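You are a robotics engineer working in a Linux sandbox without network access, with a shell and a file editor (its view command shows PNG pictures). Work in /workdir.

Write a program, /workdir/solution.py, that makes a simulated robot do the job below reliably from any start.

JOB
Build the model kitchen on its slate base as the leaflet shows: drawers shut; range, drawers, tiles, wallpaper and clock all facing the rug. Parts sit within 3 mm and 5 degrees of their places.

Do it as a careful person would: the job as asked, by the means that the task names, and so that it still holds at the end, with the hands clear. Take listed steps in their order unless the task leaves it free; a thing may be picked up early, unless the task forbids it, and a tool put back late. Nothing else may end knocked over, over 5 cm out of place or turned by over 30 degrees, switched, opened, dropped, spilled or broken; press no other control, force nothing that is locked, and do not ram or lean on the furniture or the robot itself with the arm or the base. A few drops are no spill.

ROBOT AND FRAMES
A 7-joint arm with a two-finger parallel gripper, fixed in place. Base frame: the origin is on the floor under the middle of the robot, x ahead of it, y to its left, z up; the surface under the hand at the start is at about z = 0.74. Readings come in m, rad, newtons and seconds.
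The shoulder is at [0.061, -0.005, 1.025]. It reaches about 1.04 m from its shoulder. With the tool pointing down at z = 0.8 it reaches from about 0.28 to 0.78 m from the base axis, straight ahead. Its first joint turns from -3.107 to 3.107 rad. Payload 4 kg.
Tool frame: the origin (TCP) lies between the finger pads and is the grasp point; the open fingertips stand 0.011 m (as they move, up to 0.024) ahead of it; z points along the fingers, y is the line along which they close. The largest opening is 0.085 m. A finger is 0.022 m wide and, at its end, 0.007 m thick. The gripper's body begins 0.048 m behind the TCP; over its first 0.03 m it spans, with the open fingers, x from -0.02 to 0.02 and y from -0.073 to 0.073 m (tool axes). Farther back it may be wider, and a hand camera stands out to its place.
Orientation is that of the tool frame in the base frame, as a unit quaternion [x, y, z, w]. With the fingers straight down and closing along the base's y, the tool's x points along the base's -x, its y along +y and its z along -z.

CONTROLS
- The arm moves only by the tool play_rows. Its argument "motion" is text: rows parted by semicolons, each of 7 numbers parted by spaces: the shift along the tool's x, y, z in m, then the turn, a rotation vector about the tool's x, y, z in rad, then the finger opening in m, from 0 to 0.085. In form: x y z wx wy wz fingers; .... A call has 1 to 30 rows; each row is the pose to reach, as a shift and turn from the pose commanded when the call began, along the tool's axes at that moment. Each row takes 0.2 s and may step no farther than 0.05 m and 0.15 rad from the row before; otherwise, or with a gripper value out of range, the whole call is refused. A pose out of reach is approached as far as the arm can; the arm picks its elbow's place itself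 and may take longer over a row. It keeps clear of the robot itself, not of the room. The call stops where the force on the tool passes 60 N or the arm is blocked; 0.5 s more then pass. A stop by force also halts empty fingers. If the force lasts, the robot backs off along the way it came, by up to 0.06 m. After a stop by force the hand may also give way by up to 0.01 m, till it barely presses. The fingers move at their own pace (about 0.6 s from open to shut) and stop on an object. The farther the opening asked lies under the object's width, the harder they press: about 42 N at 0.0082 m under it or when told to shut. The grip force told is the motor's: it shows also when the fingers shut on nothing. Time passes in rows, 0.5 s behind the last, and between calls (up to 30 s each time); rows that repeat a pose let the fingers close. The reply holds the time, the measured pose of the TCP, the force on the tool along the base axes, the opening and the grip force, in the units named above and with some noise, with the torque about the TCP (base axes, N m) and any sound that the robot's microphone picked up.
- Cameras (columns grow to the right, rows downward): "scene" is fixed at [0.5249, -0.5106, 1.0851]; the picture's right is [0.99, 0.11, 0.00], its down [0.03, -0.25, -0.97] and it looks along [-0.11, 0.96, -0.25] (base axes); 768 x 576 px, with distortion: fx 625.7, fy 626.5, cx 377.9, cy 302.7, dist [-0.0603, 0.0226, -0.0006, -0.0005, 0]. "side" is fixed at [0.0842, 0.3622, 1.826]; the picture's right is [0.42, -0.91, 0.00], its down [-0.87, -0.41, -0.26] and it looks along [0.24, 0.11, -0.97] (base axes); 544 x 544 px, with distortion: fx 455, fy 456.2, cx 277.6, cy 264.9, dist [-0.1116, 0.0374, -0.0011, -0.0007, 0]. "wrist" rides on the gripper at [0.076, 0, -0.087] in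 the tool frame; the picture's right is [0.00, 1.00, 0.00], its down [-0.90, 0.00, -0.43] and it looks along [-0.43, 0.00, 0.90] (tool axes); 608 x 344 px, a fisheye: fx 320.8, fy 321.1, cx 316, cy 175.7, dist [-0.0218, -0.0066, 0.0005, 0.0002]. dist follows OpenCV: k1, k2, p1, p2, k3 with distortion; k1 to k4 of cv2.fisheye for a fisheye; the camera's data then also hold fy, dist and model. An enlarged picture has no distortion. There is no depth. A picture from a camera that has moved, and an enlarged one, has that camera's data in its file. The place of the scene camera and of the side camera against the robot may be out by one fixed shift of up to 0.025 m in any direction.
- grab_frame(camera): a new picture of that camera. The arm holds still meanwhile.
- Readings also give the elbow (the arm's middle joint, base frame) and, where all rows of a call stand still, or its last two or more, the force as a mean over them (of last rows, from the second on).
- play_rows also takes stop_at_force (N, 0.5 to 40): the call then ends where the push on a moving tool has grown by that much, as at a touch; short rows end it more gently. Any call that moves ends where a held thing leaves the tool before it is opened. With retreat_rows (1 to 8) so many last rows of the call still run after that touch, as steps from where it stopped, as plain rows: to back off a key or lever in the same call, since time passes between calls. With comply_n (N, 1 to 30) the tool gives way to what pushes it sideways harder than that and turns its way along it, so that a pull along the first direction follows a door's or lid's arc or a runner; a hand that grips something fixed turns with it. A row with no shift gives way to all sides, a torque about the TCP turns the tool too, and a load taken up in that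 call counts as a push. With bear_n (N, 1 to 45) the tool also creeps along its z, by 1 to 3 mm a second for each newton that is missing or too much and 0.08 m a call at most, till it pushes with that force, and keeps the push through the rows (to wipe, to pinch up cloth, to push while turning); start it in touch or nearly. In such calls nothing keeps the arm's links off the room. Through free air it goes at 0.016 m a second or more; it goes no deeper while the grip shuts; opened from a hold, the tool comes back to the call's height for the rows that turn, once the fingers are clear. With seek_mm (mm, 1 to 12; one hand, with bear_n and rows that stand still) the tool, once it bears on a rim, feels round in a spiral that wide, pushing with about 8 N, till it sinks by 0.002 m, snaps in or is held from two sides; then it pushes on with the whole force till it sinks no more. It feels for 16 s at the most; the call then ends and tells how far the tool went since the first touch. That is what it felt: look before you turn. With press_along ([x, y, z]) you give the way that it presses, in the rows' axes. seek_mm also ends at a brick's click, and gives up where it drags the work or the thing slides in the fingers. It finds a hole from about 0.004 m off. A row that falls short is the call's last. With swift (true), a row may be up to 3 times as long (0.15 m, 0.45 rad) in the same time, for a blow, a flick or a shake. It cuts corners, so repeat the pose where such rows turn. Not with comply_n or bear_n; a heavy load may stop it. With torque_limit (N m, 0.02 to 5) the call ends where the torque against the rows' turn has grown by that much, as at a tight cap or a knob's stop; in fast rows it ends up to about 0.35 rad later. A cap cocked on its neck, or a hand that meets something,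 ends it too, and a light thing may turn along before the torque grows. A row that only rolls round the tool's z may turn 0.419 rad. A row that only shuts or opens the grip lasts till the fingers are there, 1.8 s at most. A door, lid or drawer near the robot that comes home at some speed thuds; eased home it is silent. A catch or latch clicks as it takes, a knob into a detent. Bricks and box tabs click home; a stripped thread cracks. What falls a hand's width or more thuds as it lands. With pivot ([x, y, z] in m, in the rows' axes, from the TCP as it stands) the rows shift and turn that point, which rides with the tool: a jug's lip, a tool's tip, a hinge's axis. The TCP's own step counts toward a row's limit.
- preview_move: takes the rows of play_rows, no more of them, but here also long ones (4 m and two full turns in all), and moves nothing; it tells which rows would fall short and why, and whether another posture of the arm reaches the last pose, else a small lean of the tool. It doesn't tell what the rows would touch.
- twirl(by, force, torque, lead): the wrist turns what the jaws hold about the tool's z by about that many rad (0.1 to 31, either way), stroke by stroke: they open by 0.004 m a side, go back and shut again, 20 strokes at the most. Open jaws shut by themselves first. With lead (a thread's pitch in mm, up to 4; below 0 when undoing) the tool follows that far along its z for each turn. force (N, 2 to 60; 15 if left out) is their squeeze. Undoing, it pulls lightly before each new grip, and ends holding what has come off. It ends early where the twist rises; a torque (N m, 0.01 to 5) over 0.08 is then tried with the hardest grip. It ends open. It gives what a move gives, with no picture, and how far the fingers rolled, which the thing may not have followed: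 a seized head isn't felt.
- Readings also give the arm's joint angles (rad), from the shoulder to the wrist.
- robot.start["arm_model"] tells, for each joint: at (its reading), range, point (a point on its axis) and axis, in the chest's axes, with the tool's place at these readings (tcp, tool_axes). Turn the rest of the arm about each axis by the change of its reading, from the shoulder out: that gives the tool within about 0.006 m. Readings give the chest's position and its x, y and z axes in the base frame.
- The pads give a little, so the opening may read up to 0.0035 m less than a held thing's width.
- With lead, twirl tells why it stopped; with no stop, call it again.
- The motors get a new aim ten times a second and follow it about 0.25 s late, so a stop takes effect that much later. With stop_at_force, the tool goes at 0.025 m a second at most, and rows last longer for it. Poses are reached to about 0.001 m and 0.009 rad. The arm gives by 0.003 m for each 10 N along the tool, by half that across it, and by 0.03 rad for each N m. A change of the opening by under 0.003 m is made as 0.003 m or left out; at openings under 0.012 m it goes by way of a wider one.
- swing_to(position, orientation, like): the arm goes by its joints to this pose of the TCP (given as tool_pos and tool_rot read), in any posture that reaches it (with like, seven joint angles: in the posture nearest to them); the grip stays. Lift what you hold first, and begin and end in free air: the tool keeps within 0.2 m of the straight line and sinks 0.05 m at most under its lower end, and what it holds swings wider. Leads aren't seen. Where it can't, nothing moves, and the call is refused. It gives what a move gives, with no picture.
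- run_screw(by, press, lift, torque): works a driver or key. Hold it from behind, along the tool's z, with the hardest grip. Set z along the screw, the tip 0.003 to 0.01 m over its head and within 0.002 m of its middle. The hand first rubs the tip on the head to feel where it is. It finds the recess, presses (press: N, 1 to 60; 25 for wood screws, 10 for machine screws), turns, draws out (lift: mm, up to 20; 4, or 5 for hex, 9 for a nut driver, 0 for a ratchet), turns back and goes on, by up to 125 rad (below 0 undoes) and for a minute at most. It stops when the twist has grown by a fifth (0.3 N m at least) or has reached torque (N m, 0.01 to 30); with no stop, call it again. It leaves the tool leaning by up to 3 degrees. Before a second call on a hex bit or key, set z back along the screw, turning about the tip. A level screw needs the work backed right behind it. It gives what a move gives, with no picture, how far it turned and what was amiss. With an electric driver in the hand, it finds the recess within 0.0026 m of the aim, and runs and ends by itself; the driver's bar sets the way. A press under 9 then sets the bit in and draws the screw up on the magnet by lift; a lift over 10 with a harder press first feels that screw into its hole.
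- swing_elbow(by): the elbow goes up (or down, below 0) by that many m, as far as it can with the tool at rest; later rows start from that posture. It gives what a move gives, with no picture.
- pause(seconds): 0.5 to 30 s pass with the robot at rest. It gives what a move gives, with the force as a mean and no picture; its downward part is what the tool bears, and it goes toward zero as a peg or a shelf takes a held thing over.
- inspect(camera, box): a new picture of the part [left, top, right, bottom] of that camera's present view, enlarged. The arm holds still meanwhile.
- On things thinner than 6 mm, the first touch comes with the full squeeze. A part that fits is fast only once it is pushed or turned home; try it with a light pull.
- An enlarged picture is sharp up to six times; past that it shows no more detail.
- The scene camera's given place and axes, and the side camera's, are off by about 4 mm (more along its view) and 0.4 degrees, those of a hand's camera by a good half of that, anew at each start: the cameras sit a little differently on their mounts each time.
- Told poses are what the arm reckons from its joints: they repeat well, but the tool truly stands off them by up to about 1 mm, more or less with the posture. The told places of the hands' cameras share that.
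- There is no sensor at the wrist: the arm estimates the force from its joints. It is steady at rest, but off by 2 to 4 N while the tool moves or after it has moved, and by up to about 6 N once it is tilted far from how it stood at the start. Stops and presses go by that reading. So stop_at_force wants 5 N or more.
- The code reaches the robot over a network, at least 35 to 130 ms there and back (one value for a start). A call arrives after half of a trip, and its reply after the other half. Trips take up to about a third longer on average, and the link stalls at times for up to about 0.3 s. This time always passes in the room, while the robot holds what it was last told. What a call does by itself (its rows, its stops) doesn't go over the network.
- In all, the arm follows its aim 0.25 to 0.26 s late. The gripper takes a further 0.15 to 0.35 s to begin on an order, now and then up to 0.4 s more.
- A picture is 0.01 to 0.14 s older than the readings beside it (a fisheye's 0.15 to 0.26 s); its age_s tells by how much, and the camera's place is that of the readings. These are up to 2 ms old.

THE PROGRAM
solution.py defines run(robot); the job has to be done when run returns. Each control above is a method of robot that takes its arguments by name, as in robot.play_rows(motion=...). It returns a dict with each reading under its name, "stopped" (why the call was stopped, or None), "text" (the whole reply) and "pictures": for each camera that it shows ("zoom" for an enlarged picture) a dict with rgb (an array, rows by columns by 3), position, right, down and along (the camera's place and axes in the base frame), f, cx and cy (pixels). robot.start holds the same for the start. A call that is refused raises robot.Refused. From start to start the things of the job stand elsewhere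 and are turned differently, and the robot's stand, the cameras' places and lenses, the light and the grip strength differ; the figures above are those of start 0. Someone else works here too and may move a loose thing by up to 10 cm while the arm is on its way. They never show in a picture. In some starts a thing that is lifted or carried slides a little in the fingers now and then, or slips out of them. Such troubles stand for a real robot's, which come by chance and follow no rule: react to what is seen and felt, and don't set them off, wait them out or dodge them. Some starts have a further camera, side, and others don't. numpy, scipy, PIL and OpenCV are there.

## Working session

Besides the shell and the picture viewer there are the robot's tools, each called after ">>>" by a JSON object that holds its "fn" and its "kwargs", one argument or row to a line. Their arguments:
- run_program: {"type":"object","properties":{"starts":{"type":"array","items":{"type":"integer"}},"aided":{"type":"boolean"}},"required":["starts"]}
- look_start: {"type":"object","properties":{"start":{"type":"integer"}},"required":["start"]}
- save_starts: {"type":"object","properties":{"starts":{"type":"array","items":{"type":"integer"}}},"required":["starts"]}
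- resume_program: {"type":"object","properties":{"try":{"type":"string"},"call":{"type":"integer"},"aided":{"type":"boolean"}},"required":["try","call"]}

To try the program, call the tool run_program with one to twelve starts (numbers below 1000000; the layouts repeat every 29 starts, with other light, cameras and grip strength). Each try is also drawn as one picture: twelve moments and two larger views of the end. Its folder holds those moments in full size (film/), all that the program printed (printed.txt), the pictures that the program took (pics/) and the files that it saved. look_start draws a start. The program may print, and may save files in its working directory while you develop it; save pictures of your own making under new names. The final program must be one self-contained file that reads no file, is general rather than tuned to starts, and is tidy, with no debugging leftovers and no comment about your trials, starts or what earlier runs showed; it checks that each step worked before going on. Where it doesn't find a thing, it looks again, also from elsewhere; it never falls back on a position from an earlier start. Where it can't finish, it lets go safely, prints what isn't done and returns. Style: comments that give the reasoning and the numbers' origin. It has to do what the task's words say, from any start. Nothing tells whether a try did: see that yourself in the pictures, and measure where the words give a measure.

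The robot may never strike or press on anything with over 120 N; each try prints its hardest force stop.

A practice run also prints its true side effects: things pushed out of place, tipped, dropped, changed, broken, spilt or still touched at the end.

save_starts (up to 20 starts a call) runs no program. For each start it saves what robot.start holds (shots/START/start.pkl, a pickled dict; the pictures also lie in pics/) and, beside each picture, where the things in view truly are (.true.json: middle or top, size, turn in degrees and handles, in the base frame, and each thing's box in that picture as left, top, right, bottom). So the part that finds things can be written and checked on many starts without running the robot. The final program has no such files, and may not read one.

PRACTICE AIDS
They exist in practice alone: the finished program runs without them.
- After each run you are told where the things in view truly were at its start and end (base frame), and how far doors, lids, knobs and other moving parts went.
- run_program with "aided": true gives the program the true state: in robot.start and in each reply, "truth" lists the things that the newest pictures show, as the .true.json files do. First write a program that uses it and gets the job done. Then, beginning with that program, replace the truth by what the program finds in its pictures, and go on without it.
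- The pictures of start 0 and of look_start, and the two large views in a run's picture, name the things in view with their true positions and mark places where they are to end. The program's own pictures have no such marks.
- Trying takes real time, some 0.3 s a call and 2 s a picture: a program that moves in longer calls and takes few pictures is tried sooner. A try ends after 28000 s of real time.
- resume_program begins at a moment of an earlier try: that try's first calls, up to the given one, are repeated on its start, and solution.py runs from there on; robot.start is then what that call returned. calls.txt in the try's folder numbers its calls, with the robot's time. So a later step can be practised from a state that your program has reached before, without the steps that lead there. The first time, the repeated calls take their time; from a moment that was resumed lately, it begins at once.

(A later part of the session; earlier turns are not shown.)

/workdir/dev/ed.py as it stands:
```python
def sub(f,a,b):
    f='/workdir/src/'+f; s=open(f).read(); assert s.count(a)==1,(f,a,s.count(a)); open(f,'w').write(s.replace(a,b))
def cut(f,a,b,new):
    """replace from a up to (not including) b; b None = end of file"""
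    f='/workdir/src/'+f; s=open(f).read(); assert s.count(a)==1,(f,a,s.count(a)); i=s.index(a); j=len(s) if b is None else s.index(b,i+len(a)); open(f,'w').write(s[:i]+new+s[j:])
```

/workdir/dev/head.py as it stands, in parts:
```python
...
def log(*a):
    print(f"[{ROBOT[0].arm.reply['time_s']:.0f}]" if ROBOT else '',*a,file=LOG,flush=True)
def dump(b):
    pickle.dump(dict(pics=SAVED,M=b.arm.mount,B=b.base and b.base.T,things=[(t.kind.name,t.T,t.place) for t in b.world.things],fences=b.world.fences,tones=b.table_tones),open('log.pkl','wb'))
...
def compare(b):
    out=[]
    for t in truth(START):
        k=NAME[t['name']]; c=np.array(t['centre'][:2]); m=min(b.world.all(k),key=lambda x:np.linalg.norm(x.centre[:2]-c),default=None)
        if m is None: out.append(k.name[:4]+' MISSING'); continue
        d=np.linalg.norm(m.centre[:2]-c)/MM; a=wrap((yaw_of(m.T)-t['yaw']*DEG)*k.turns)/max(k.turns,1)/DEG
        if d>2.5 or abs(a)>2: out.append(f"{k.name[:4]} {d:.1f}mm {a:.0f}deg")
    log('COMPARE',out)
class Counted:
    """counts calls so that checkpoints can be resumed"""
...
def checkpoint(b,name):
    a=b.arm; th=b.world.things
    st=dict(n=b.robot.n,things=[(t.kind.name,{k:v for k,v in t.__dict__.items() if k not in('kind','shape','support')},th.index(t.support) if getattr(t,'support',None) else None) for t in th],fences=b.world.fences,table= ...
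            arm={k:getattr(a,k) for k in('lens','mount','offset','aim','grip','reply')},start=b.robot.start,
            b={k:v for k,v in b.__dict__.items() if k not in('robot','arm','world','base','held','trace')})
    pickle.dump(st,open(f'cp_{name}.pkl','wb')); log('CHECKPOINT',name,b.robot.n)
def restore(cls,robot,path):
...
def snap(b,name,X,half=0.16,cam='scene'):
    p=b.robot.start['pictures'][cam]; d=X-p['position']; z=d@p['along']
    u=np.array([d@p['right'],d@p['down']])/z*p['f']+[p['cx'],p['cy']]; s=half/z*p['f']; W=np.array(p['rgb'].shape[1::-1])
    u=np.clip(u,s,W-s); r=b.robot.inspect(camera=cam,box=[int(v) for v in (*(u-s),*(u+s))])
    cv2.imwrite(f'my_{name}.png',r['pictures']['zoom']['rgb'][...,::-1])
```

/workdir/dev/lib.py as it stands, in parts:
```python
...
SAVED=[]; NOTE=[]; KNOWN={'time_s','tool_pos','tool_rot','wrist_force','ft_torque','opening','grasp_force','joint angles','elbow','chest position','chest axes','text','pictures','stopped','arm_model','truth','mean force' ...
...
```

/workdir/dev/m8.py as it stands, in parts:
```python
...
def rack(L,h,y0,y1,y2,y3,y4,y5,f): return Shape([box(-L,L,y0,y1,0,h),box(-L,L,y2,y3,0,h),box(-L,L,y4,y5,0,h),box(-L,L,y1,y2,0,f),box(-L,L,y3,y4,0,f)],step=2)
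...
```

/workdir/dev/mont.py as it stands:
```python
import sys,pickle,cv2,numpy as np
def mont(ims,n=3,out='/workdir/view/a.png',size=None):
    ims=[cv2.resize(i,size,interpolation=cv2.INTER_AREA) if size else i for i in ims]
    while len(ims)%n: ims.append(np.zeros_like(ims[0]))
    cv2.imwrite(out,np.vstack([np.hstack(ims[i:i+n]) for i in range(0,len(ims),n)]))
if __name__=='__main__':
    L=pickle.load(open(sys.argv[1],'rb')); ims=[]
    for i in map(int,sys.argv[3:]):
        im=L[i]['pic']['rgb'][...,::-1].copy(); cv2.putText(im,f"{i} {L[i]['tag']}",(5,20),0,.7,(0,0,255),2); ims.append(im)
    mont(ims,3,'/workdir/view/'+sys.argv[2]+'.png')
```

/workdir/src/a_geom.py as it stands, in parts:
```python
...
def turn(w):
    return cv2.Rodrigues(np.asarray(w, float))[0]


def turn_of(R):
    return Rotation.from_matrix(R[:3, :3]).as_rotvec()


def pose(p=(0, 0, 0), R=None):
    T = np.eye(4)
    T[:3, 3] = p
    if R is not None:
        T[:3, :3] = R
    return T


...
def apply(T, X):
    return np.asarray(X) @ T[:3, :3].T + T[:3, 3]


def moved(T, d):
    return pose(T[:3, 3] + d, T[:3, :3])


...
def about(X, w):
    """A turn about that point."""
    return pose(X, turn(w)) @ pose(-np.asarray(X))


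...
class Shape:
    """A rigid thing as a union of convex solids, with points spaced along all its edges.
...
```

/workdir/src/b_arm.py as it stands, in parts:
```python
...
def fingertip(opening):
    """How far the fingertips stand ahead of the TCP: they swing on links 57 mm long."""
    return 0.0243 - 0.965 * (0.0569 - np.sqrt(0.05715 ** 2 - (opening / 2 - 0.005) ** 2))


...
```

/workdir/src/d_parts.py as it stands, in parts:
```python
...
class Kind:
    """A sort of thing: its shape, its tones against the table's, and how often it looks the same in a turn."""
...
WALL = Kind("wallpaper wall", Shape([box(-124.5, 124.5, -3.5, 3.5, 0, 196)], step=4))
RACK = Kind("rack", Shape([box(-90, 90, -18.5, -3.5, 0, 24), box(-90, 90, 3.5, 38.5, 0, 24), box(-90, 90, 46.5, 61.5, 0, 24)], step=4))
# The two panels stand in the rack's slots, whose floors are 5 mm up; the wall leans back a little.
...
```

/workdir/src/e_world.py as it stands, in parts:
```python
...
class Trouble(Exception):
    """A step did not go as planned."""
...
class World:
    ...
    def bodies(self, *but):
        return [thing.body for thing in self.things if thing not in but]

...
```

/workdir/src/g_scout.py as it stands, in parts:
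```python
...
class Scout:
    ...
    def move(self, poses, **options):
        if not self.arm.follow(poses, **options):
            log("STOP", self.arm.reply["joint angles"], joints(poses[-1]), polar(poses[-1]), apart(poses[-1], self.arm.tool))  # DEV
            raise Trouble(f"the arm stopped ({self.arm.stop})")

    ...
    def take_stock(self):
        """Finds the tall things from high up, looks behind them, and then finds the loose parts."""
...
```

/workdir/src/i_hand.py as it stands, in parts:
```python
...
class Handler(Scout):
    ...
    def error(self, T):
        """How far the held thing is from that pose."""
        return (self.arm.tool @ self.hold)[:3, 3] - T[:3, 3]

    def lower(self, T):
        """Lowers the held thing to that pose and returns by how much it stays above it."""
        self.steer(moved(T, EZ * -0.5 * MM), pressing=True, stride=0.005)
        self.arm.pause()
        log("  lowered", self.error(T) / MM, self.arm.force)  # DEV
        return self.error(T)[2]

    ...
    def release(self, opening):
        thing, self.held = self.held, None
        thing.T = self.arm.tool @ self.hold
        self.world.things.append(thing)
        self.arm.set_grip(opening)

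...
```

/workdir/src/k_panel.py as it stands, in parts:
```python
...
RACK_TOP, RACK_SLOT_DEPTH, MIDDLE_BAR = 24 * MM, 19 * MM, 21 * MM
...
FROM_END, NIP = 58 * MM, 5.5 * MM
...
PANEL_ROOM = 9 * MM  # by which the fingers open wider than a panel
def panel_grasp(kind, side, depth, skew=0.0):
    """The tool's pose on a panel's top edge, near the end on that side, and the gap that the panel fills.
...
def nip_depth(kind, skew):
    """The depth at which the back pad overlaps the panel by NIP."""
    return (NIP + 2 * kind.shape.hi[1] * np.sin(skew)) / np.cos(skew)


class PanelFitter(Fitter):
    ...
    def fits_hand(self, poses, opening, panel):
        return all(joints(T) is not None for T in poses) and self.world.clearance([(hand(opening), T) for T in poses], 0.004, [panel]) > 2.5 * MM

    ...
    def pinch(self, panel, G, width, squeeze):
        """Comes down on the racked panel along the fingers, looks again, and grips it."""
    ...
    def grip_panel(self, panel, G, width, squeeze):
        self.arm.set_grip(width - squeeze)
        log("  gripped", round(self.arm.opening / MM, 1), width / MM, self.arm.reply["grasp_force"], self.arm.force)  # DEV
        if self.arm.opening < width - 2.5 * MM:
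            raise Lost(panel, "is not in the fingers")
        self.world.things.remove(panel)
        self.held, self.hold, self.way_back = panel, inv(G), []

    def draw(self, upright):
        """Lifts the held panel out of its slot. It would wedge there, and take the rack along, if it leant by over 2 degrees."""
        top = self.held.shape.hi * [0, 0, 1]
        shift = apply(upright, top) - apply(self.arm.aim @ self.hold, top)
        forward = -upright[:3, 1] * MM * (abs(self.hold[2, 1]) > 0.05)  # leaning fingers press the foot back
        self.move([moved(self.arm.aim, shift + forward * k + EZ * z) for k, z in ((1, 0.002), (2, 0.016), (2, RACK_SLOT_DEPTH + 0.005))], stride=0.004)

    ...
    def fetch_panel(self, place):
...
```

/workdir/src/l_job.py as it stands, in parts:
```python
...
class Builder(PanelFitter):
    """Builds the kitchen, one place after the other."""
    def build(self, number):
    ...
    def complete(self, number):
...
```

```bash
cd /workdir; cat src/k_panel.py src/l_job.py dev/head.py dev/lib.py dev/r.sh dev/l.sh dev/v.py dev/my.py dev/ed.py
```

```text
# ---------------------------------------------------------------- the two panels

RACK_TOP, RACK_SLOT_DEPTH, MIDDLE_BAR = 24 * MM, 19 * MM, 21 * MM
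# The camera is 76 mm off the pads. Gripped this near to its end, a panel shows it that end down to the foot.
FROM_END, NIP = 58 * MM, 5.5 * MM
SLOT_TRIES = np.array([0, 0.4, -0.4, 0.8, -0.8, 1.3, -1.3]) * MM  # a slot is 0.6 mm wider than its panel
PANEL_ROOM = 9 * MM  # by which the fingers open wider than a panel


def panel_grasp(kind, side, depth, skew=0.0):
    """The tool's pose on a panel's top edge, near the end on that side, and the gap that the panel fills.

    Fingers that lean forward by `skew` touch it with just the front pad's tip and along the back of its top.
    """
    length, half, height = kind.shape.hi
    lean, width = turn(EX * skew), 2 * half * np.cos(skew) + depth * np.sin(skew)
    tip = np.array([side * (length - FROM_END), -half, height - depth]) + lean @ EY * width / 2
    R = lean @ np.c_[side * EX, -side * EY, -EZ]
    return pose(tip - R[:, 2] * fingertip(width), R), width


def nip_depth(kind, skew):
    """The depth at which the back pad overlaps the panel by NIP."""
    return (NIP + 2 * kind.shape.hi[1] * np.sin(skew)) / np.cos(skew)


class PanelFitter(Fitter):
    """Draws the panels from their rack and sets them into the base."""

    def fits_hand(self, poses, opening, panel):
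        return all(joints(T) is not None for T in poses) and self.world.clearance([(hand(opening), T) for T in poses], 0.004, [panel]) > 2.5 * MM

    def fit_racked(self, panel, views, reaches=CLOSE_FIT):
        """Measures the rack and a panel in it, which may lean either way in its slot."""
        rack = self.world.all(RACK)[0]
        fit = self.fit(rack, views, reaches=reaches)
        if fit.share > SEEN and fit.length > 0.15:
            panel.T, rack.T = fit.T @ inv(rack.T) @ panel.T, fit.T
        fit = refine(panel.shape, panel.T, views, reaches, (3 * MM, MM, 0, 0.02, 0, 0.01), self.world.bodies(panel))
        log(f"  racked#{len(SAVED) - 1} {fit.share:.2f} {fit.length / MM:.0f}", (inv(rack.T) @ fit.T)[:3, 3] / MM, turn_of(inv(rack.T) @ fit.T) / DEG)  # DEV
        SAVED[-1].setdefault("fits", []).append((panel.kind.name, fit.T))  # DEV
        if fit.share < SEEN:
            raise Lost(panel, "has been moved")
        panel.T = fit.T

    def end_view(self):
        """A picture of the held panel's end, from its top to its foot."""
        length, _, height = self.held.shape.hi
        return self.arm.picture(apply(self.arm.tool @ self.hold, (np.sign(self.hold[0, 0]) * (length - 0.015), 0, 0.75 * height)), 0.04)

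    def measure_panel(self, shifts=(0,), slides=(0,), leans=(0,), twists=(0,)):
        """Finds the held panel's pose in the fingers. It may have moved by any of these mm and degrees, about where it is held."""
        view = self.end_view()
        if self.arm.opening < self.held.shape.hi[1]:
            raise Trouble(f"the {self.held.kind.name} has slipped out of the fingers")
        grip = pose(apply(inv(self.hold), EZ * (fingertip(self.arm.opening) - 5 * MM)) * [1, 0, 1])
        shape, side = transformed(self.held.shape, inv(grip)), np.sign(self.hold[0, 0])
        slack = (1.5 * MM, (0.3 + 0.7 * (len(leans) > 1)) * MM, MM, 0.02, 0.02, 0.005)
        guesses = [view.tool @ self.hold @ grip @ pose(np.multiply((x, 0, -z), MM), turn(np.multiply((lean, -side * twist, 0), DEG)))
                   for x, z, lean, twist in itertools.product(shifts, slides, leans, twists)]
        fits = sorted((refine(shape, T, [view], (2.5, 1.2), slack) for T in guesses), key=lambda fit: -fit.evidence)
        fit = max((refine(shape, fit.T, [view], (1, 0.7, 0.5, 0.5), slack) for fit in fits[:12]), key=lambda fit: fit.evidence)
        D = inv(self.hold @ grip) @ inv(view.tool) @ fit.T  # DEV
        log(f"  panel#{len(SAVED) - 1} {fit.share:.2f} {fit.length / MM:.0f}", D[:3, 3] / MM, turn_of(D) / DEG, round(self.arm.opening / MM, 1))  # DEV
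        SAVED[-1].setdefault("fits", []).append((self.held.kind.name, fit.T @ inv(grip)))  # DEV
        if fit.share < SEEN:
            raise Trouble(f"the {self.held.kind.name} does not show in the fingers")
        self.hold = inv(view.tool) @ fit.T @ inv(grip)

    def check_panel(self):
        """Its weight turns a panel that slides so that the foot swings towards the camera."""
        self.measure_panel(slides=(0, 3, 6), twists=np.arange(-3, 13, 1.5))

    def pinch(self, panel, G, width, squeeze):
        """Comes down on the racked panel along the fingers, looks again, and grips it."""
        self.arm.grip = width + PANEL_ROOM
        views = []
        self.go(panel.T @ G @ pose(EZ * -0.06))
        for back in (0.035, 0.0):
            views.append(self.picture(apply(panel.T, G[:3, 3] + 0.03 * (G[:3, 0] - EZ)), 0.07))
            self.fit_racked(panel, views)
            self.enter(panel.T @ G @ pose(EZ * -back), **({} if back else {"stop_at_force": TOUCH}))
        self.grip_panel(panel, G, width, squeeze)

    def grip_panel(self, panel, G, width, squeeze):
        self.arm.set_grip(width - squeeze)
        log("  gripped", round(self.arm.opening / MM, 1), width / MM, self.arm.reply["grasp_force"], self.arm.force)  # DEV
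        if self.arm.opening < width - 2.5 * MM:
            raise Lost(panel, "is not in the fingers")
        self.world.things.remove(panel)
        self.held, self.hold, self.way_back = panel, inv(G), []

    def draw(self, upright):
        """Lifts the held panel out of its slot. It would wedge there, and take the rack along, if it leant by over 2 degrees."""
        top = self.held.shape.hi * [0, 0, 1]
        shift = apply(upright, top) - apply(self.arm.aim @ self.hold, top)
        forward = -upright[:3, 1] * MM * (abs(self.hold[2, 1]) > 0.05)  # leaning fingers press the foot back
        self.move([moved(self.arm.aim, shift + forward * k + EZ * z) for k, z in ((1, 0.002), (2, 0.016), (2, RACK_SLOT_DEPTH + 0.005))], stride=0.004)

    def stand_out(self, panel, upright, side, depth):
        """Gets a panel into a deep grip that fingers parallel to it cannot get to in the rack.

        Leaning fingers twist it the more the deeper they grip. So they only nip its edge, lift it onto
        the rack's middle bar, and slide down it there while it leans on the front one.
        """
        kind, rack = panel.kind, self.world.all(RACK)[0]
        for lean in np.arange(8, 45) * DEG:
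            G, width = panel_grasp(kind, side, nip_depth(kind, lean), lean)
            T = panel.T @ G
            if self.fits_hand([T @ pose(EZ * -0.06), T, moved(T, EZ * 0.03)], width + PANEL_ROOM, panel):
                break
        else:
            raise Trouble(f"no way to take the {kind.name}")
        log("  nip", side, lean / DEG)  # DEV
        self.pinch(panel, G, width, 4 * MM)
        self.draw(upright)
        self.measure_panel(leans=np.arange(-2, lean / DEG + 3, 1.5), twists=(0, 2, 4, 6))
        along, skew = (inv(rack.T) @ self.arm.tool @ self.hold)[0, 3], np.arcsin(abs(self.hold[2, 1]))
        slide = [panel_grasp(kind, side, nip_depth(kind, skew) + s * (depth - nip_depth(kind, skew)), (1 - s) ** 2 * skew)[0] for s in np.linspace(0, 1, 8)]
        for lean in np.arange(4, 45) * DEG:  # the more it leans, the harder the sliding finger drags at it
            standing = rack.T @ flat(along, MIDDLE_BAR, RACK_TOP) @ spin(EX * lean) @ pose(EY * kind.shape.hi[1])
            if self.fits_hand([moved(standing @ G, EZ * z) for G in slide[::7] for z in (0, 0.012)], width + PANEL_ROOM, panel):
                break
        log("  stand", lean / DEG, skew / DEG)  # DEV
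        self.steer(moved(standing, EZ * 4 * MM), stride=0.01)
        self.lower(standing)
        snap(self, kind.name[:4] + "a", standing[:3, 3] + EZ * 0.1)  # DEV
        self.release(self.arm.opening + PANEL_ROOM)
        snap(self, kind.name[:4] + "b", standing[:3, 3] + EZ * 0.1)  # DEV
        self.move([standing @ G for G in slide])
        snap(self, kind.name[:4] + "c", standing[:3, 3] + EZ * 0.1)  # DEV
        self.grip_panel(panel, *panel_grasp(kind, side, depth), SQUEEZE)
        self.measure_panel(leans=np.arange(-6, 7, 1.5))  # DEV
        self.move([moved(self.arm.aim, EZ * 0.012)])
        self.measure_panel(shifts=np.arange(-12, 13, 4), twists=(-1.5, 0, 1.5, 3, 4.5, 6))

    def fetch_panel(self, place):
        kind, rack, target = place.kind, self.world.all(RACK)[0], self.target(place)
        panel = self.world.all(kind)[0]
        self.arm.tag = "panel"  # DEV
        self.arm.grip = WIDE_OPEN
        X = apply(panel.T, 0.6 * kind.shape.hi * EZ)
        self.fit_racked(panel, self.looks((around(X, 0.04), 0.33, EZ + panel.T[:3, :3] @ (side, -0.9, 0), 0.17, [panel]) for side in (-0.5, 0.5)),
                        (5, 4, 3) + CLOSE_FIT)
        upright = rack.T @ pose((inv(rack.T) @ panel.T)[0, 3] * EX + IN_RACK[kind][:3, 3])
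        # The end nearer to the robot first; the deeper the grip, the more it can slide before the panel is lost.
        sides = sorted((1, -1), key=lambda side: polar(moved(upright, side * 0.05 * upright[:3, 0]))[1])
        for side, depth in itertools.product(sides, np.arange(32, 15, -4) * MM):
            G, width = panel_grasp(kind, side, depth)
            if self.fits_hand([target @ G, moved(target @ G, EZ * 0.05)], width + PANEL_ROOM, panel):
                break
        else:
            raise Trouble(f"no way to set the {kind.name} in")
        log("plan", kind.name, side, depth)  # DEV
        if self.fits_hand([panel.T @ G, moved(panel.T @ G, EZ * 0.06)], width + PANEL_ROOM, panel):
            self.pinch(panel, G, width, SQUEEZE)
            self.measure_panel(shifts=(-3, 0, 3))
            self.draw(upright)
        else:
            self.stand_out(panel, upright, side, depth)
        return panel

    def slanted(self, place, corner, depth, along, slant=1.0):
        """The pose of a long part whose corner is `depth` into the slot and `along` it, and whose other end is 6 mm higher."""
        side = np.sign(corner[0])
        return self.target(place) @ flat(side * along, 0, place.sink - depth) @ about(corner, EY * slant * 3 * MM / corner[0])

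    def ease_in(self, place, corner, along):
        """Sets a long part in, one corner first and clear of the slot's end. It slides to that end, and the slot guides the rest."""
        thing, last = self.held, self.slanted(place, corner, 4 * MM, along)
        self.feel_in(last, 4 * MM, np.outer(SLOT_TRIES, last[:3, 1]))
        end = -0.6 * MM * np.sign(along)
        for depth, along, slant in ((4 * MM, end, 1), (7 * MM, end, 0.7), (place.sink, 0, 0)):
            T = self.slanted(place, corner, depth, along, slant)
            self.enter(T @ inv(last) @ self.arm.aim, stride=0.002, pressing=True)
            self.arm.pause()
            log("  ease", round(depth / MM), self.error(T) @ T[:3, :3] / MM, turn_of(inv(T) @ self.arm.tool @ self.hold) / DEG, self.arm.force)  # DEV
            if self.error(T)[2] > 1.5 * MM + 0.15 * depth:
                snap(self, thing.kind.name[:4] + "stuck", T[:3, 3] + EZ * 0.05)  # DEV
                raise Trouble(f"the {thing.kind.name} stuck on its way in")
            last = T
        self.release(self.arm.opening + PANEL_ROOM)
        self.withdraw(thing, self.target(place))
        snap(self, thing.kind.name[:4], self.base.T[:3, 3] + EZ * 0.08)  # DEV

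    def slot_in(self, place):
        """Sets a panel into the base. The picture shows its corner and the slot side by side."""
        corner, views, along = np.sign(self.hold[0, 0]) * self.held.shape.hi * EX, [], -3 * MM
        self.arm.tag = "slot"  # DEV
        behind = self.target(place)[:3, 1]
        self.go(moved(self.slanted(place, corner, -0.01, along), behind * 0.012) @ inv(self.hold), TABLE + 0.01)
        for height, off in ((0.008, 0.008), (0.004, 0.0), (0.003, 0.0), (None, None)):
            self.check_panel()
            views.append(self.picture(apply(self.target(place), 0.7 * corner + EZ * place.sink), 0.09))
            self.shift(self.base, self.fit(self.base, views).T)
            if height:
                (self.square_up if off else self.steer)(moved(self.slanted(place, corner, -height, along), behind * off))
            log("  corner", apply(inv(self.target(place)) @ self.arm.tool @ self.hold, corner) / MM - corner / MM, turn_of(inv(self.target(place)) @ self.arm.tool @ self.hold) / DEG)  # DEV
        self.ease_in(place, corner, along)

    def cap(self, place):
        """Sets the mantel on the tile panel. It hides that from above, so the panel is measured from in front."""
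        self.arm.tag = "mantel"  # DEV
        corner, along = np.sign(self.hold[0, 0]) * TILES.shape.hi * EX, 2 * MM
        front = -self.target(place)[:3, 1]
        self.approach(place, np.eye(4), [EZ * (place.sink + height) + front * 0.022 for height in (0.025, 0.008)])
        self.square_up(self.slanted(place, corner, -0.006, along))
        self.check_hold()
        self.steer(self.slanted(place, corner, -0.003, along))
        self.ease_in(place, corner, along)


# ---------------------------------------------------------------- the whole job

class Builder(PanelFitter):
    """Builds the kitchen, one place after the other."""

    def build(self, number):
        place = PLACES[number]
        log(f"=== {number} {place.kind.name}")  # DEV
        if place.kind in IN_RACK:
            thing = self.held or self.fetch_panel(place)
            self.slot_in(place)
        elif place.kind is MANTEL:
            self.fetch(place)
            thing = self.held
            self.cap(place)
        else:
            plan, thing = self.fetch(place), self.held
            (self.slide_in if place.kind is DRAWER else self.seat)(place, plan)
        thing.place = number
        D = inv(self.base.T @ place.T) @ thing.T
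        log(f"BUILT {number} {place.kind.name}", D[:3, 3] / MM, round(yaw_of(D) / DEG, 1))  # DEV

    def recover(self, trouble):
        """Gets the hand empty and clear again, and finds what has got away."""
        self.arm.tag = "recover"  # DEV
        self.arm.pause()
        if self.held and self.arm.opening < self.arm.grip + 3 * MM:
            trouble, self.held = Lost(self.held, "fell", True), None
            trouble.thing.T = self.arm.tool @ self.hold
            log("DROPPED", trouble.thing.kind.name, "at", apply(inv(self.base.T), trouble.thing.centre) / MM)  # DEV
        if not self.held and self.arm.opening > self.arm.grip + 3 * MM:
            self.arm.set_grip(self.arm.opening + 8 * MM)
        self.back_out()
        if self.held and self.held.kind in IN_RACK:
            return
        if self.held:
            self.put_aside()
        self.arm.grip = WIDE_OPEN if self.arm.aim[2, 3] > self.floor else self.arm.grip
        self.move([moved(self.arm.aim, EZ * max(self.floor + 0.03 - self.arm.aim[2, 3], 0))])
        self.arm.set_grip(WIDE_OPEN)
        if isinstance(trouble, Lost):
            if trouble.thing in self.world.things:
                self.world.things.remove(trouble.thing)
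            self.recover_from(trouble.thing.kind, trouble.thing.centre, trouble.fallen)

    def complete(self, number):
        trouble = None
        for _ in range(3):
            try:
                if trouble:
                    self.recover(trouble)
                return self.build(number)
            except Trouble as new:
                log("TROUBLE", new)  # DEV
                trouble = new
        raise Trouble("too many tries")
exec(open('/workdir/dev/lib.py').read())
START=int(os.getcwd().split('start')[-1]); LOG=open('log.txt','w'); ROBOT=[]
def log(*a):
    print(f"[{ROBOT[0].arm.reply['time_s']:.0f}]" if ROBOT else '',*a,file=LOG,flush=True)
def dump(b):
    pickle.dump(dict(pics=SAVED,M=b.arm.mount,B=b.base and b.base.T,things=[(t.kind.name,t.T,t.place) for t in b.world.things],fences=b.world.fences,tones=b.table_tones),open('log.pkl','wb'))
NAME={'model unit carcass':CARCASS,'model drawer':DRAWER,'model worktop':WORKTOP,'model range':RANGE,'model scone board':SCONES,'model hotplate lid':LID,'model tile panel':TILES,'model wallpaper wall':WALL}
def compare(b):
    out=[]
    for t in truth(START):
        k=NAME[t['name']]; c=np.array(t['centre'][:2]); m=min(b.world.all(k),key=lambda x:np.linalg.norm(x.centre[:2]-c),default=None)
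        if m is None: out.append(k.name[:4]+' MISSING'); continue
        d=np.linalg.norm(m.centre[:2]-c)/MM; a=wrap((yaw_of(m.T)-t['yaw']*DEG)*k.turns)/max(k.turns,1)/DEG
        if d>2.5 or abs(a)>2: out.append(f"{k.name[:4]} {d:.1f}mm {a:.0f}deg")
    log('COMPARE',out)
class Counted:
    """counts calls so that checkpoints can be resumed"""
    def __init__(s,r,n=0): s.r=r; s.n=n; s.start=r.start; s.Refused=r.Refused
    def __getattr__(s,k):
        f=getattr(s.r,k)
        def g(**kw):
            s.n+=1; return f(**kw)
        return g
KINDS={k.name:k for k in list(globals().values()) if isinstance(k,Kind)}
def checkpoint(b,name):
    a=b.arm; th=b.world.things
    st=dict(n=b.robot.n,things=[(t.kind.name,{k:v for k,v in t.__dict__.items() if k not in('kind','shape','support')},th.index(t.support) if getattr(t,'support',None) else None) for t in th],fences=b.world.fences,table=b.world.table,
            arm={k:getattr(a,k) for k in('lens','mount','offset','aim','grip','reply')},start=b.robot.start,
            b={k:v for k,v in b.__dict__.items() if k not in('robot','arm','world','base','held','trace')})
    pickle.dump(st,open(f'cp_{name}.pkl','wb')); log('CHECKPOINT',name,b.robot.n)
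def restore(cls,robot,path):
    st=pickle.load(open('/workdir/runs/'+path,'rb')); r=Counted(robot,st['n']); r.start=st['start']; b=cls(r); ROBOT.append(b)
    b.arm.__dict__.update(st['arm']); b.arm.note(st['arm']['reply']); b.__dict__.update(st['b']); b.world.fences=st['fences']; b.world.table=st.get('table',st['b'].get('table'))
    for n,d,_ in st['things']:
        t=b.world.add(KINDS.get(n) or Kind("scene camera", Shape([box(-80, 80, -80, 80, -350, 80)], step=20)),None); t.__dict__.update(d)
    for t,(_,_,k) in zip(b.world.things,st['things']):
        if k is not None: t.support=b.world.things[k]
    b.base=b.world.all(BASE)[0]
    return b
def snap(b,name,X,half=0.16,cam='scene'):
    p=b.robot.start['pictures'][cam]; d=X-p['position']; z=d@p['along']
    u=np.array([d@p['right'],d@p['down']])/z*p['f']+[p['cx'],p['cy']]; s=half/z*p['f']; W=np.array(p['rgb'].shape[1::-1])
    u=np.clip(u,s,W-s); r=b.robot.inspect(camera=cam,box=[int(v) for v in (*(u-s),*(u+s))])
    cv2.imwrite(f'my_{name}.png',r['pictures']['zoom']['rgb'][...,::-1])
import sys,pickle,glob,time,json,os,traceback
SAVED=[]; NOTE=[]; KNOWN={'time_s','tool_pos','tool_rot','wrist_force','ft_torque','opening','grasp_force','joint angles','elbow','chest position','chest axes','text','pictures','stopped','arm_model','truth','mean force',"joints allow a turn about the tool's z of"}
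log=print
for _f in sorted(glob.glob('/workdir/src/[a-z]_*.py')): exec(compile(open(_f).read(),_f,'exec'))
sys.path.insert(0,'/workdir/dev')
from mont import mont
np.set_printoptions(precision=2,suppress=True,linewidth=180)
def loadrun(d,M=None):
    L=pickle.load(open(d+'/log.pkl','rb')); M=np.eye(4) if M is None else M; V=[]
    for l in L['pics']: v=View(l['pic'],M,l['opening']); v.tag=l['tag']; V.append(v)
    return L,V
def untone(t):
    m,a,b=t[...,0],t[...,1]/1.5,t[...,2]; g=m-(a-b)/3
    return np.clip(np.exp(np.stack([g-b,g,g+a],-1))-12,0,255).astype(np.uint8)
def bright(im): return (255*(im/255.)**0.75).astype(np.uint8)
def draw(v,items,crop=True,size=608,m=20,dot=14):
    lo=np.zeros(2); hi=v.size*1.
    if crop:
        us=np.vstack([v.project(apply(T,s.corners)) for s,T in items]); lo=np.maximum(us.min(0)-m,0); hi=np.minimum(us.max(0)+m,v.size)
    k=size/max(max(hi-lo),10)
    im=bright(cv2.warpAffine(v.rgb[...,::-1],np.array([[k,0,-k*lo[0]],[0,k,-k*lo[1]]]),(size,size),flags=cv2.INTER_CUBIC)).copy()
    for n,(s,T) in enumerate(items):
        i=v.outline(s,T,items[:n]+items[n+1:])
        for u in (v.project(apply(T,s.p[i]))-lo)*k: cv2.circle(im,(int(u[0]*16),int(u[1]*16)),dot,(0,0,255),-1,cv2.LINE_AA,4)
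    return im
def truth(s):
    th={}
    for f in glob.glob(f'/workdir/shots/{s%29}/pics/*.true.json'):
        for t in json.load(open(f))['things']: th[(t['name'],*t['centre'])]=t
    return list(th.values())
#!/bin/bash
# short report of runs NNN
for d in /workdir/runs/$1_*; do echo "--- $(basename $d): $(grep -c BUILT $d/log.txt) built; $(grep COMPARE $d/log.txt | cut -d' ' -f2-)"; grep -E "TROUBLE|DROPPED|SLID|UNFOLD|Error|Trouble:|stage|missing \['" $d/log.txt | sed -n '/TROUBLE\|UNFOLD\|SLID\|stage\|missing\|Error\|Trouble:/,$p' | sed 's/np.float64//g; s/array//g' | cut -c1-${2:-200}; done
#!/bin/bash
sed 's/np.float64//g; s/array//g' /workdir/runs/$1/log.txt | grep -v "REPLY out of reach\|  elbow\|  sides\|  rivals" | cut -c1-${2:-170}
# usage: v.py rundir idx...   montage of saved views with their fits; no idx: list
exec(open('/workdir/dev/lib.py').read())
K={k.name:k for k in list(globals().values()) if isinstance(k,Kind)}
d='runs/'+sys.argv[1]; L=pickle.load(open(d+'/log.pkl','rb')); P=L['pics']
if len(sys.argv)==2:
    print(' '.join(f"{i}:{l['tag'][:5]}"+(','+l['fits'][-1][0][:4] if 'fits' in l else '') for i,l in enumerate(P))); sys.exit()
ims=[]; plain='p' in sys.argv[2:]; idx=[int(a) for a in sys.argv[2:] if a!='p']
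for i in idx:
    l=P[i]; v=View(l['pic'],L['M'],l['opening']); items={} if plain else {n:(K[n].shape,T) for n,T in l.get('fits',[])}
    im=draw(v,list(items.values()),crop=False,size=500 if len(idx)>4 else 700,dot=12); cv2.putText(im,f"{i} {l['tag']}",(5,20),0,.6,(0,0,255),2); ims.append(im)
mont(ims,3 if len(idx)>4 else 2)
import cv2,sys,glob
sys.path.insert(0,'/workdir/dev')
from mont import mont
n=sys.argv[2:]; s=500 if len(n)>4 else 700
mont([cv2.resize(cv2.imread(f'/workdir/runs/{sys.argv[1]}/my_{k}.png'),(s,s),interpolation=cv2.INTER_AREA) for k in n],3 if len(n)>4 else 2)
def sub(f,a,b):
    f='/workdir/src/'+f; s=open(f).read(); assert s.count(a)==1,(f,a,s.count(a)); open(f,'w').write(s.replace(a,b))
def cut(f,a,b,new):
    """replace from a up to (not including) b; b None = end of file"""
    f='/workdir/src/'+f; s=open(f).read(); assert s.count(a)==1,(f,a,s.count(a)); i=s.index(a); j=len(s) if b is None else s.index(b,i+len(a)); open(f,'w').write(s[:i]+new+s[j:])
```

```bash
cd /workdir; cat > /tmp/e.py <<'EOF'
exec(open('/workdir/dev/ed.py').read())
sub('d_parts.py','''RACK = Kind("rack", Shape([box(-90, 90, -18.5, -3.5, 0, 24), box(-90, 90, 3.5, 38.5, 0, 24), box(-90, 90, 46.5, 61.5, 0, 24)], step=4))''',
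'''RACK = Kind("rack", Shape([box(-90, 90, *y, 0, 23.5) for y in ((-18.4, -3.4), (3.4, 38.6), (46.4, 61.4))], step=4))''')
sub('k_panel.py','RACK_TOP, RACK_SLOT_DEPTH, MIDDLE_BAR = 24 * MM, 19 * MM, 21 * MM','RACK_TOP, RACK_SLOT_DEPTH, RACK_PLAY = 23.5 * MM, 18.5 * MM, 0.8 * MM')
sub('k_panel.py','''        slack = (1.5 * MM, (0.3''','''        # Edge-on, only its top and its near end show.
        shape.sharp = (shape.p[:, 2] > shape.hi[2] - 0.1 * MM) | (side * shape.p[:, 0] > (side * shape.corners[:, 0]).max() - 0.1 * MM)
        slack = (1.5 * MM, (0.3''')
cut('k_panel.py','    def draw(self, upright):','    def fetch_panel(self','''    def draw(self, upright):
        """Lifts the held panel out of its slot. It would wedge there, and take the rack along, if it leant by over 2 degrees."""
        top = self.held.shape.hi * [0, 0, 1]
        shift = apply(upright, top) - apply(self.arm.aim @ self.hold, top)
        self.move([moved(self.arm.aim, shift + EZ * z) for z in (0.002, RACK_SLOT_DEPTH + 0.005)], stride=0.004)

    def stand_out(self, panel, upright, side, depth):
        """Gets a panel into a deep grip that fingers parallel to it cannot get to in the rack.

        Leaning fingers twist it the more the deeper they grip. So they only nip its edge, and draw it up
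        and forward until it leans in the mouth of its slot. That holds its foot while they slide down it.
        """
        kind, half = panel.kind, panel.shape.hi[1]

        def notched(lean, inside=1.0, short=0.0):
            """Leaning over the slot's front rim, that far into the slot, or `short` of as far as it then goes."""
            inside = min(inside, (2 * half * (1 - np.cos(lean)) + RACK_PLAY) / np.sin(lean) - short)
            return upright @ pose((0, -half - RACK_PLAY / 2, RACK_SLOT_DEPTH), turn(EX * lean)) @ pose((0, half, -inside))

        def nip_fits(skew):
            G, width = panel_grasp(kind, side, nip_depth(kind, skew), skew)
            return self.fits_hand([panel.T @ G @ pose(EZ * -0.06), panel.T @ G, moved(upright @ G, EZ * 0.015)], width + PANEL_ROOM, panel)

        def slide_fits(lean):
            poses = [moved(notched(lean) @ panel_grasp(kind, side, d)[0], EZ * z) for d in (NIP, depth) for z in (0, 0.015)]
            return self.fits_hand(poses, 2 * half + PANEL_ROOM, panel)

        skew = next(filter(nip_fits, np.arange(6, 45) * DEG), None)
        freed = next(filter(slide_fits, np.arange(9, 25) * DEG), None)  # at less it would slip back down
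        if skew is None or freed is None:
            raise Trouble(f"no way to take the {kind.name}")
        lean = freed + 2 * DEG
        log("  nip", side, skew / DEG, lean / DEG)  # DEV
        G, width = panel_grasp(kind, side, nip_depth(kind, skew), skew)
        self.pinch(panel, G, width, width - 2 * half + 2 * MM)
        tilt = 0.0
        for stage in ([(1 * DEG, 17 * MM), (2 * DEG, 10 * MM), (3.5 * DEG, 6 * MM)], [(lean / 2, 4.5 * MM), (lean, 4.5 * MM)]):
            way = []
            for angle, inside in stage:
                # The nip is a hinge, and the fingers come parallel to the panel as that leans.
                self.hold = self.hold @ about(self.nip_point(), EX * skew * (angle - tilt) / lean)
                way.append(notched(angle, inside, MM) @ inv(self.hold))
                tilt = angle
            self.move(way, stride=0.005, pressing=True)
            self.measure_panel(slides=(-2, 0, 2), leans=(-1, 0, 1), twists=(0, 2, 4))
            log("  notch", self.error(notched(angle, inside, MM)) @ upright[:3, :3] / MM, turn_of(inv(notched(angle)) @ self.arm.tool @ self.hold) / DEG, self.arm.force)  # DEV
        self.lower(notched(lean))
        snap(self, kind.name[:4] + "a", upright[:3, 3] + EZ * 0.08)  # DEV
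        self.release(2 * half + PANEL_ROOM)
        G, width = panel_grasp(kind, side, depth)
        self.move([notched(lean) @ G], stride=0.008)
        snap(self, kind.name[:4] + "b", upright[:3, 3] + EZ * 0.08)  # DEV
        self.grip_panel(panel, G, width, SQUEEZE)
        self.move([notched(freed, 4 * MM) @ G, moved(notched(freed) @ G, EZ * 0.015)], stride=0.004, pressing=True)
        self.measure_panel(shifts=(-3, 0, 3), slides=(-2, 0, 2), twists=(-1.5, 0, 1.5, 3))
        snap(self, kind.name[:4] + "c", upright[:3, 3] + EZ * 0.08)  # DEV

''')
sub('k_panel.py','''        grip = pose(apply(inv(self.hold), EZ * (fingertip(self.arm.opening) - 5 * MM)) * [1, 0, 1])
''','''        grip = pose(self.nip_point())
''')
sub('k_panel.py','''    def measure_panel(self, shifts''','''    def nip_point(self):
        """The point of the held panel that lies between the fingertips."""
        return apply(inv(self.hold), EZ * (fingertip(self.arm.opening) - 4 * MM)) * [1, 0, 1]

    def measure_panel(self, shifts''')
EOF
python3 /tmp/e.py
cat > solution.py <<'EOF'
exec(open('/workdir/dev/head.py').read())
def run(robot):
    b=Builder(Counted(robot)); ROBOT.append(b)
    try:
        b.take_stock(); compare(b); checkpoint(b,'stock'); del SAVED[:]
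        for n in range(20):
            b.complete(n); checkpoint(b,str(n))
    except Exception: log(traceback.format_exc())
    dump(b)
EOF
cp solution.py dev/sol_std.py
cat > solution.py <<'EOF'
exec(open('/workdir/dev/head.py').read())
def run(robot):
    b=restore(Builder,robot,'023_start3/cp_13.pkl')
    for t in b.world.things:
        if t is b.base or t.place is not None: t.T=moved(t.T,EZ*0.5*MM)
    if b.world.table is None:
        feet = np.vstack([apply(T, shape.corners) for shape, T in b.world.bodies()])
        b.world.table = ConvexHull(feet[feet[:, 2] < TABLE + 0.01, :2]).equations
    try:
        for n in range(14,20):
            b.build(n); checkpoint(b,str(n))
    except Exception: log(traceback.format_exc())
    dump(b)
EOF
python3 -c "exec(open('dev/lib.py').read())"
```

```text
(no output)
```

>>> {"fn": "resume_program", "kwargs": {
  "try": "023_start3",
  "call": 1086
}}

```text
start 3: the program ran to its end; ended at 1366 s after 36 calls; force stops 0; side effects: km tiles is still touched; picture: runs/033_start3/film.png
truly, at the start (base frame, m): model range middle [0.244, 0.611, 0.778], turned -45.0 degrees; model hotplate lid middle [0.191, 0.514, 0.746], turned -107.0 degrees; model hotplate lid middle [0.177, 0.712, 0.746], turned 141.0 degrees; model scone board middle [0.68, 0.162, 0.749], turned 16.0 degrees; model unit carcass middle [0.036, 0.625, 0.776], turned -74.0 degrees; model worktop middle [0.086, 0.473, 0.744], turned -25.0 degrees; model drawer middle [0.41, 0.183, 0.749], turned 11.0 degrees; model drawer middle [0.495, 0.206, 0.749], turned -40.0 degrees; model drawer middle [0.337, 0.234, 0.749], turned 124.0 degrees; model unit carcass middle [0.141, 0.601, 0.776], turned 173.0 degrees; model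 worktop middle [0.182, 0.398, 0.744], turned -64.0 degrees; model drawer middle [0.478, 0.127, 0.749], turned -53.0 degrees; model drawer middle [0.548, 0.043, 0.749], turned -128.0 degrees; model drawer middle [0.576, 0.248, 0.749], turned -169.0 degrees; model tile panel middle [0.302, 0.709, 0.81], turned -35.0 degrees; model wallpaper wall middle [0.328, 0.746, 0.843], turned -35.0 degrees
truly, at the end (base frame, m): model range middle [0.371, 0.412, 0.8], turned -45.0 degrees; model hotplate lid middle [0.375, 0.408, 0.84], turned -107.0 degrees; model hotplate lid middle [0.403, 0.381, 0.84], turned 51.0 degrees; model scone board middle [0.341, 0.443, 0.843], turned 121.0 degrees; model unit carcass middle [0.304, 0.483, 0.798], turned -45.0 degrees; model worktop middle [0.302, 0.482, 0.835], turned -45.0 degrees; model drawer middle [0.438, 0.342, 0.78], turned -45.0 degrees; model drawer middle [0.3, 0.479, 0.819], turned -45.0 degrees; model drawer middle [0.437, 0.342, 0.819], turned -45.0 degrees; model unit carcass middle [0.441, 0.346, 0.798], turned -45.0 degrees; model worktop middle [0.439, 0.344, 0.835], turned -45.0 degrees; model drawer middle [0.437, 0.342, 0.799], turned -45.0 degrees; model drawer middle [0.301, 0.48, 0.78], turned -45.0 degrees; model drawer middle [0.301, 0.48, 0.799], turned -45.0 degrees; model tile panel middle [0.301, 0.706, 0.81], turned -35.0 degrees; model wallpaper wall middle [0.328, 0.746, 0.843], turned -35.0 degrees
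```

```bash
cd /workdir; dev/l.sh 033_start3 | tail -32; python3 dev/v.py 033_start3 4 5
```

```text
[1327]   racked#1 0.78 1171 [0.29 0.36 5.  ] [-0.14  0.   -0.03]
[1327] plan tile panel 1 0.028
[1327]   nip 1 10.0 11.0
[1349]   fit#2 rack 0.72 627 [-0.43 -0.17  0.  ] 0.1
[1349]   racked#2 0.79 252 [-0.28  0.64  5.  ] [-0.08 -0.   -0.14]
[1351]   fit#3 rack 0.69 1111 [-0.09  0.    0.  ] 0.0
[1351]   racked#3 0.82 527 [-0.32  0.64  5.  ] [-0.08 -0.   -0.1 ]
[1354]   gripped 6.3 7.0623580652110265 34.6 [2.25 3.17 0.86]
[1357]   panel#4 0.89 128 [ 0.13  0.07 -2.16] [ 1.25 -0.45  0.07] 6.3
[1357]   notch [-0.13  1.02 -2.64] [ 1.01 -0.15  0.07] [ 4.04  3.73 -0.17]
[1360]   panel#5 0.95 118 [ 0.06 -0.27  2.7 ] [ 0.47 -0.32 -0.01] 6.0
[1360]   notch [-0.4   0.13  2.62] [ 0.62 -0.25  0.07] [ 1.75  3.23 -0.44]
[1362]   lowered [-1.06 -0.59 -0.98] [1.37 3.23 0.87]
[1364]   short None [0.01 0.02] [ 0.   2.8 13.5]
[1366] STOP [1.37, 0.986, 0.428, 0.812, -0.34, 1.189, -1.667] [ 1.22  0.99  0.    0.8   0.05  1.17 -1.84] [ 1.2   0.72  0.88 -0.04 -0.19 -1.81] ((0.013722170082021447), (
[1366] Traceback (most recent call last):
  File "solution.py", line 11, in run
    b.build(n); checkpoint(b,str(n))
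    ~~~~~~~^^^
  File "/workdir/src/l_job.py", line 12, in build
    thing = self.held or self.fetch_panel(place)
                         ~~~~~~~~~~~~~~~~^^^^^^^
  File "/workdir/src/k_panel.py", line 181, in fetch_panel
    self.stand_out(panel, upright, side, depth)
    ~~~~~~~~~~~~~~^^^^^^^^^^^^^^^^^^^^^^^^^^^^^
  File "/workdir/src/k_panel.py", line 151, in stand_out
    self.move([notched(lean) @ G], stride=0.008)
    ~~~~~~~~~^^^^^^^^^^^^^^^^^^^^^^^^^^^^^^^^^^^
  File "/workdir/src/g_scout.py", line 33, in move
    raise Trouble(f"the arm stopped ({self.arm.stop})")
<run_path>.Trouble: the arm stopped (short of its aim)
```

View /workdir/view/a.png

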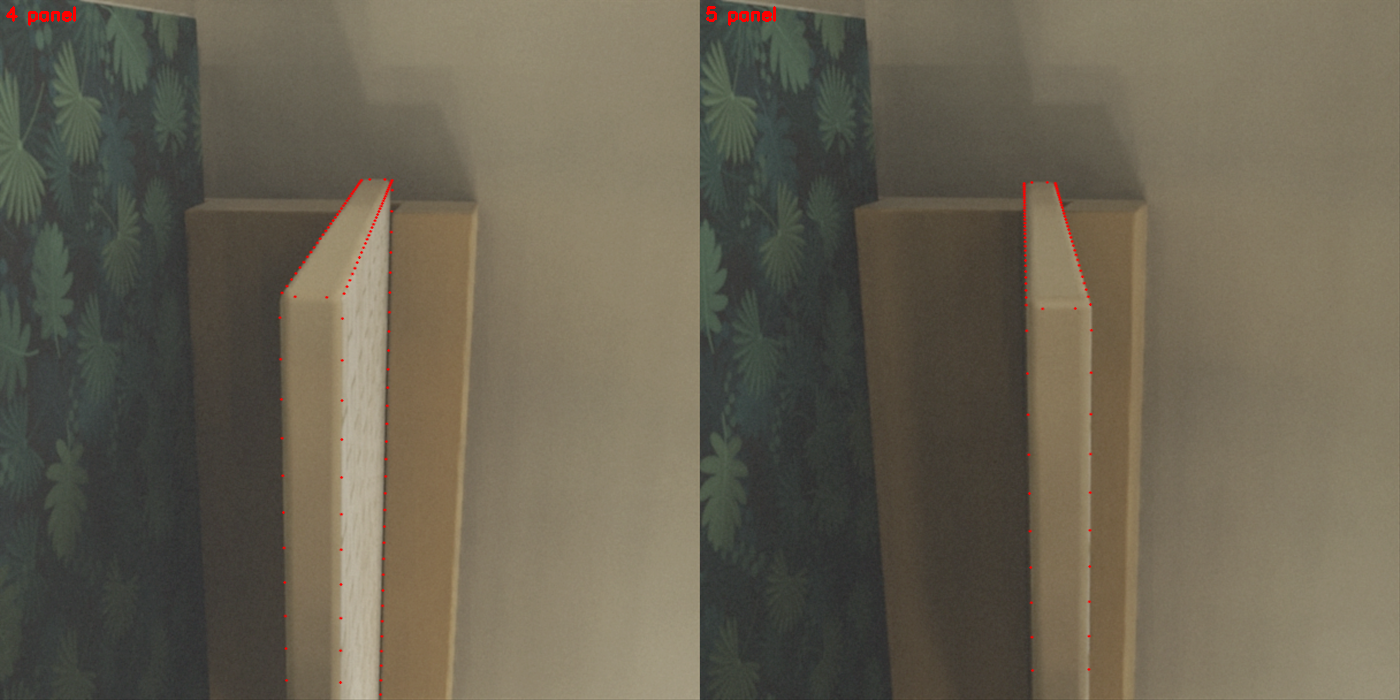

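```bash
cd /workdir; ls runs/033_start3 runs/033_start3/film; python3 - <<'EOF'
import cv2,sys,glob
sys.path.insert(0,'/workdir/dev')
from mont import mont
a=cv2.imread('runs/033_start3/my_tilea.png'); f=sorted(glob.glob('runs/033_start3/film/*'))
b=cv2.imread(f[-1]); print(b.shape)
mont([cv2.resize(a,(700,700)),cv2.resize(b,(700,int(700*b.shape[0]/b.shape[1]))) if 0 else cv2.resize(b,(700,700))],2)
EOF
cat runs/033_start3/calls.txt | tail -8 | cut -c1-200
```

```text
runs/033_start3:
calls.txt
film
film.png
log.pkl
log.txt
my_tilea.png
pics
printed.txt
solution.py

runs/033_start3/film:
00_1306s.png
01_1306s.png
02_1306s.png
03_1306s.png
04_1306s.png
05_1306s.png
06_1366s.png
07_1366s.png
08_1366s.png
09_1366s.png
10_1366s.png
11_1366s.png
(400, 640, 3)
1115 1359.8 s pause
1116 1359.9 s inspect
1117 1360.9 s play_rows
1118 1361.9 s pause
1119 1362.1 s inspect
1120 1363.3 s play_rows
1121 1364.5 s play_rows
1122 1365.6 s pause
```

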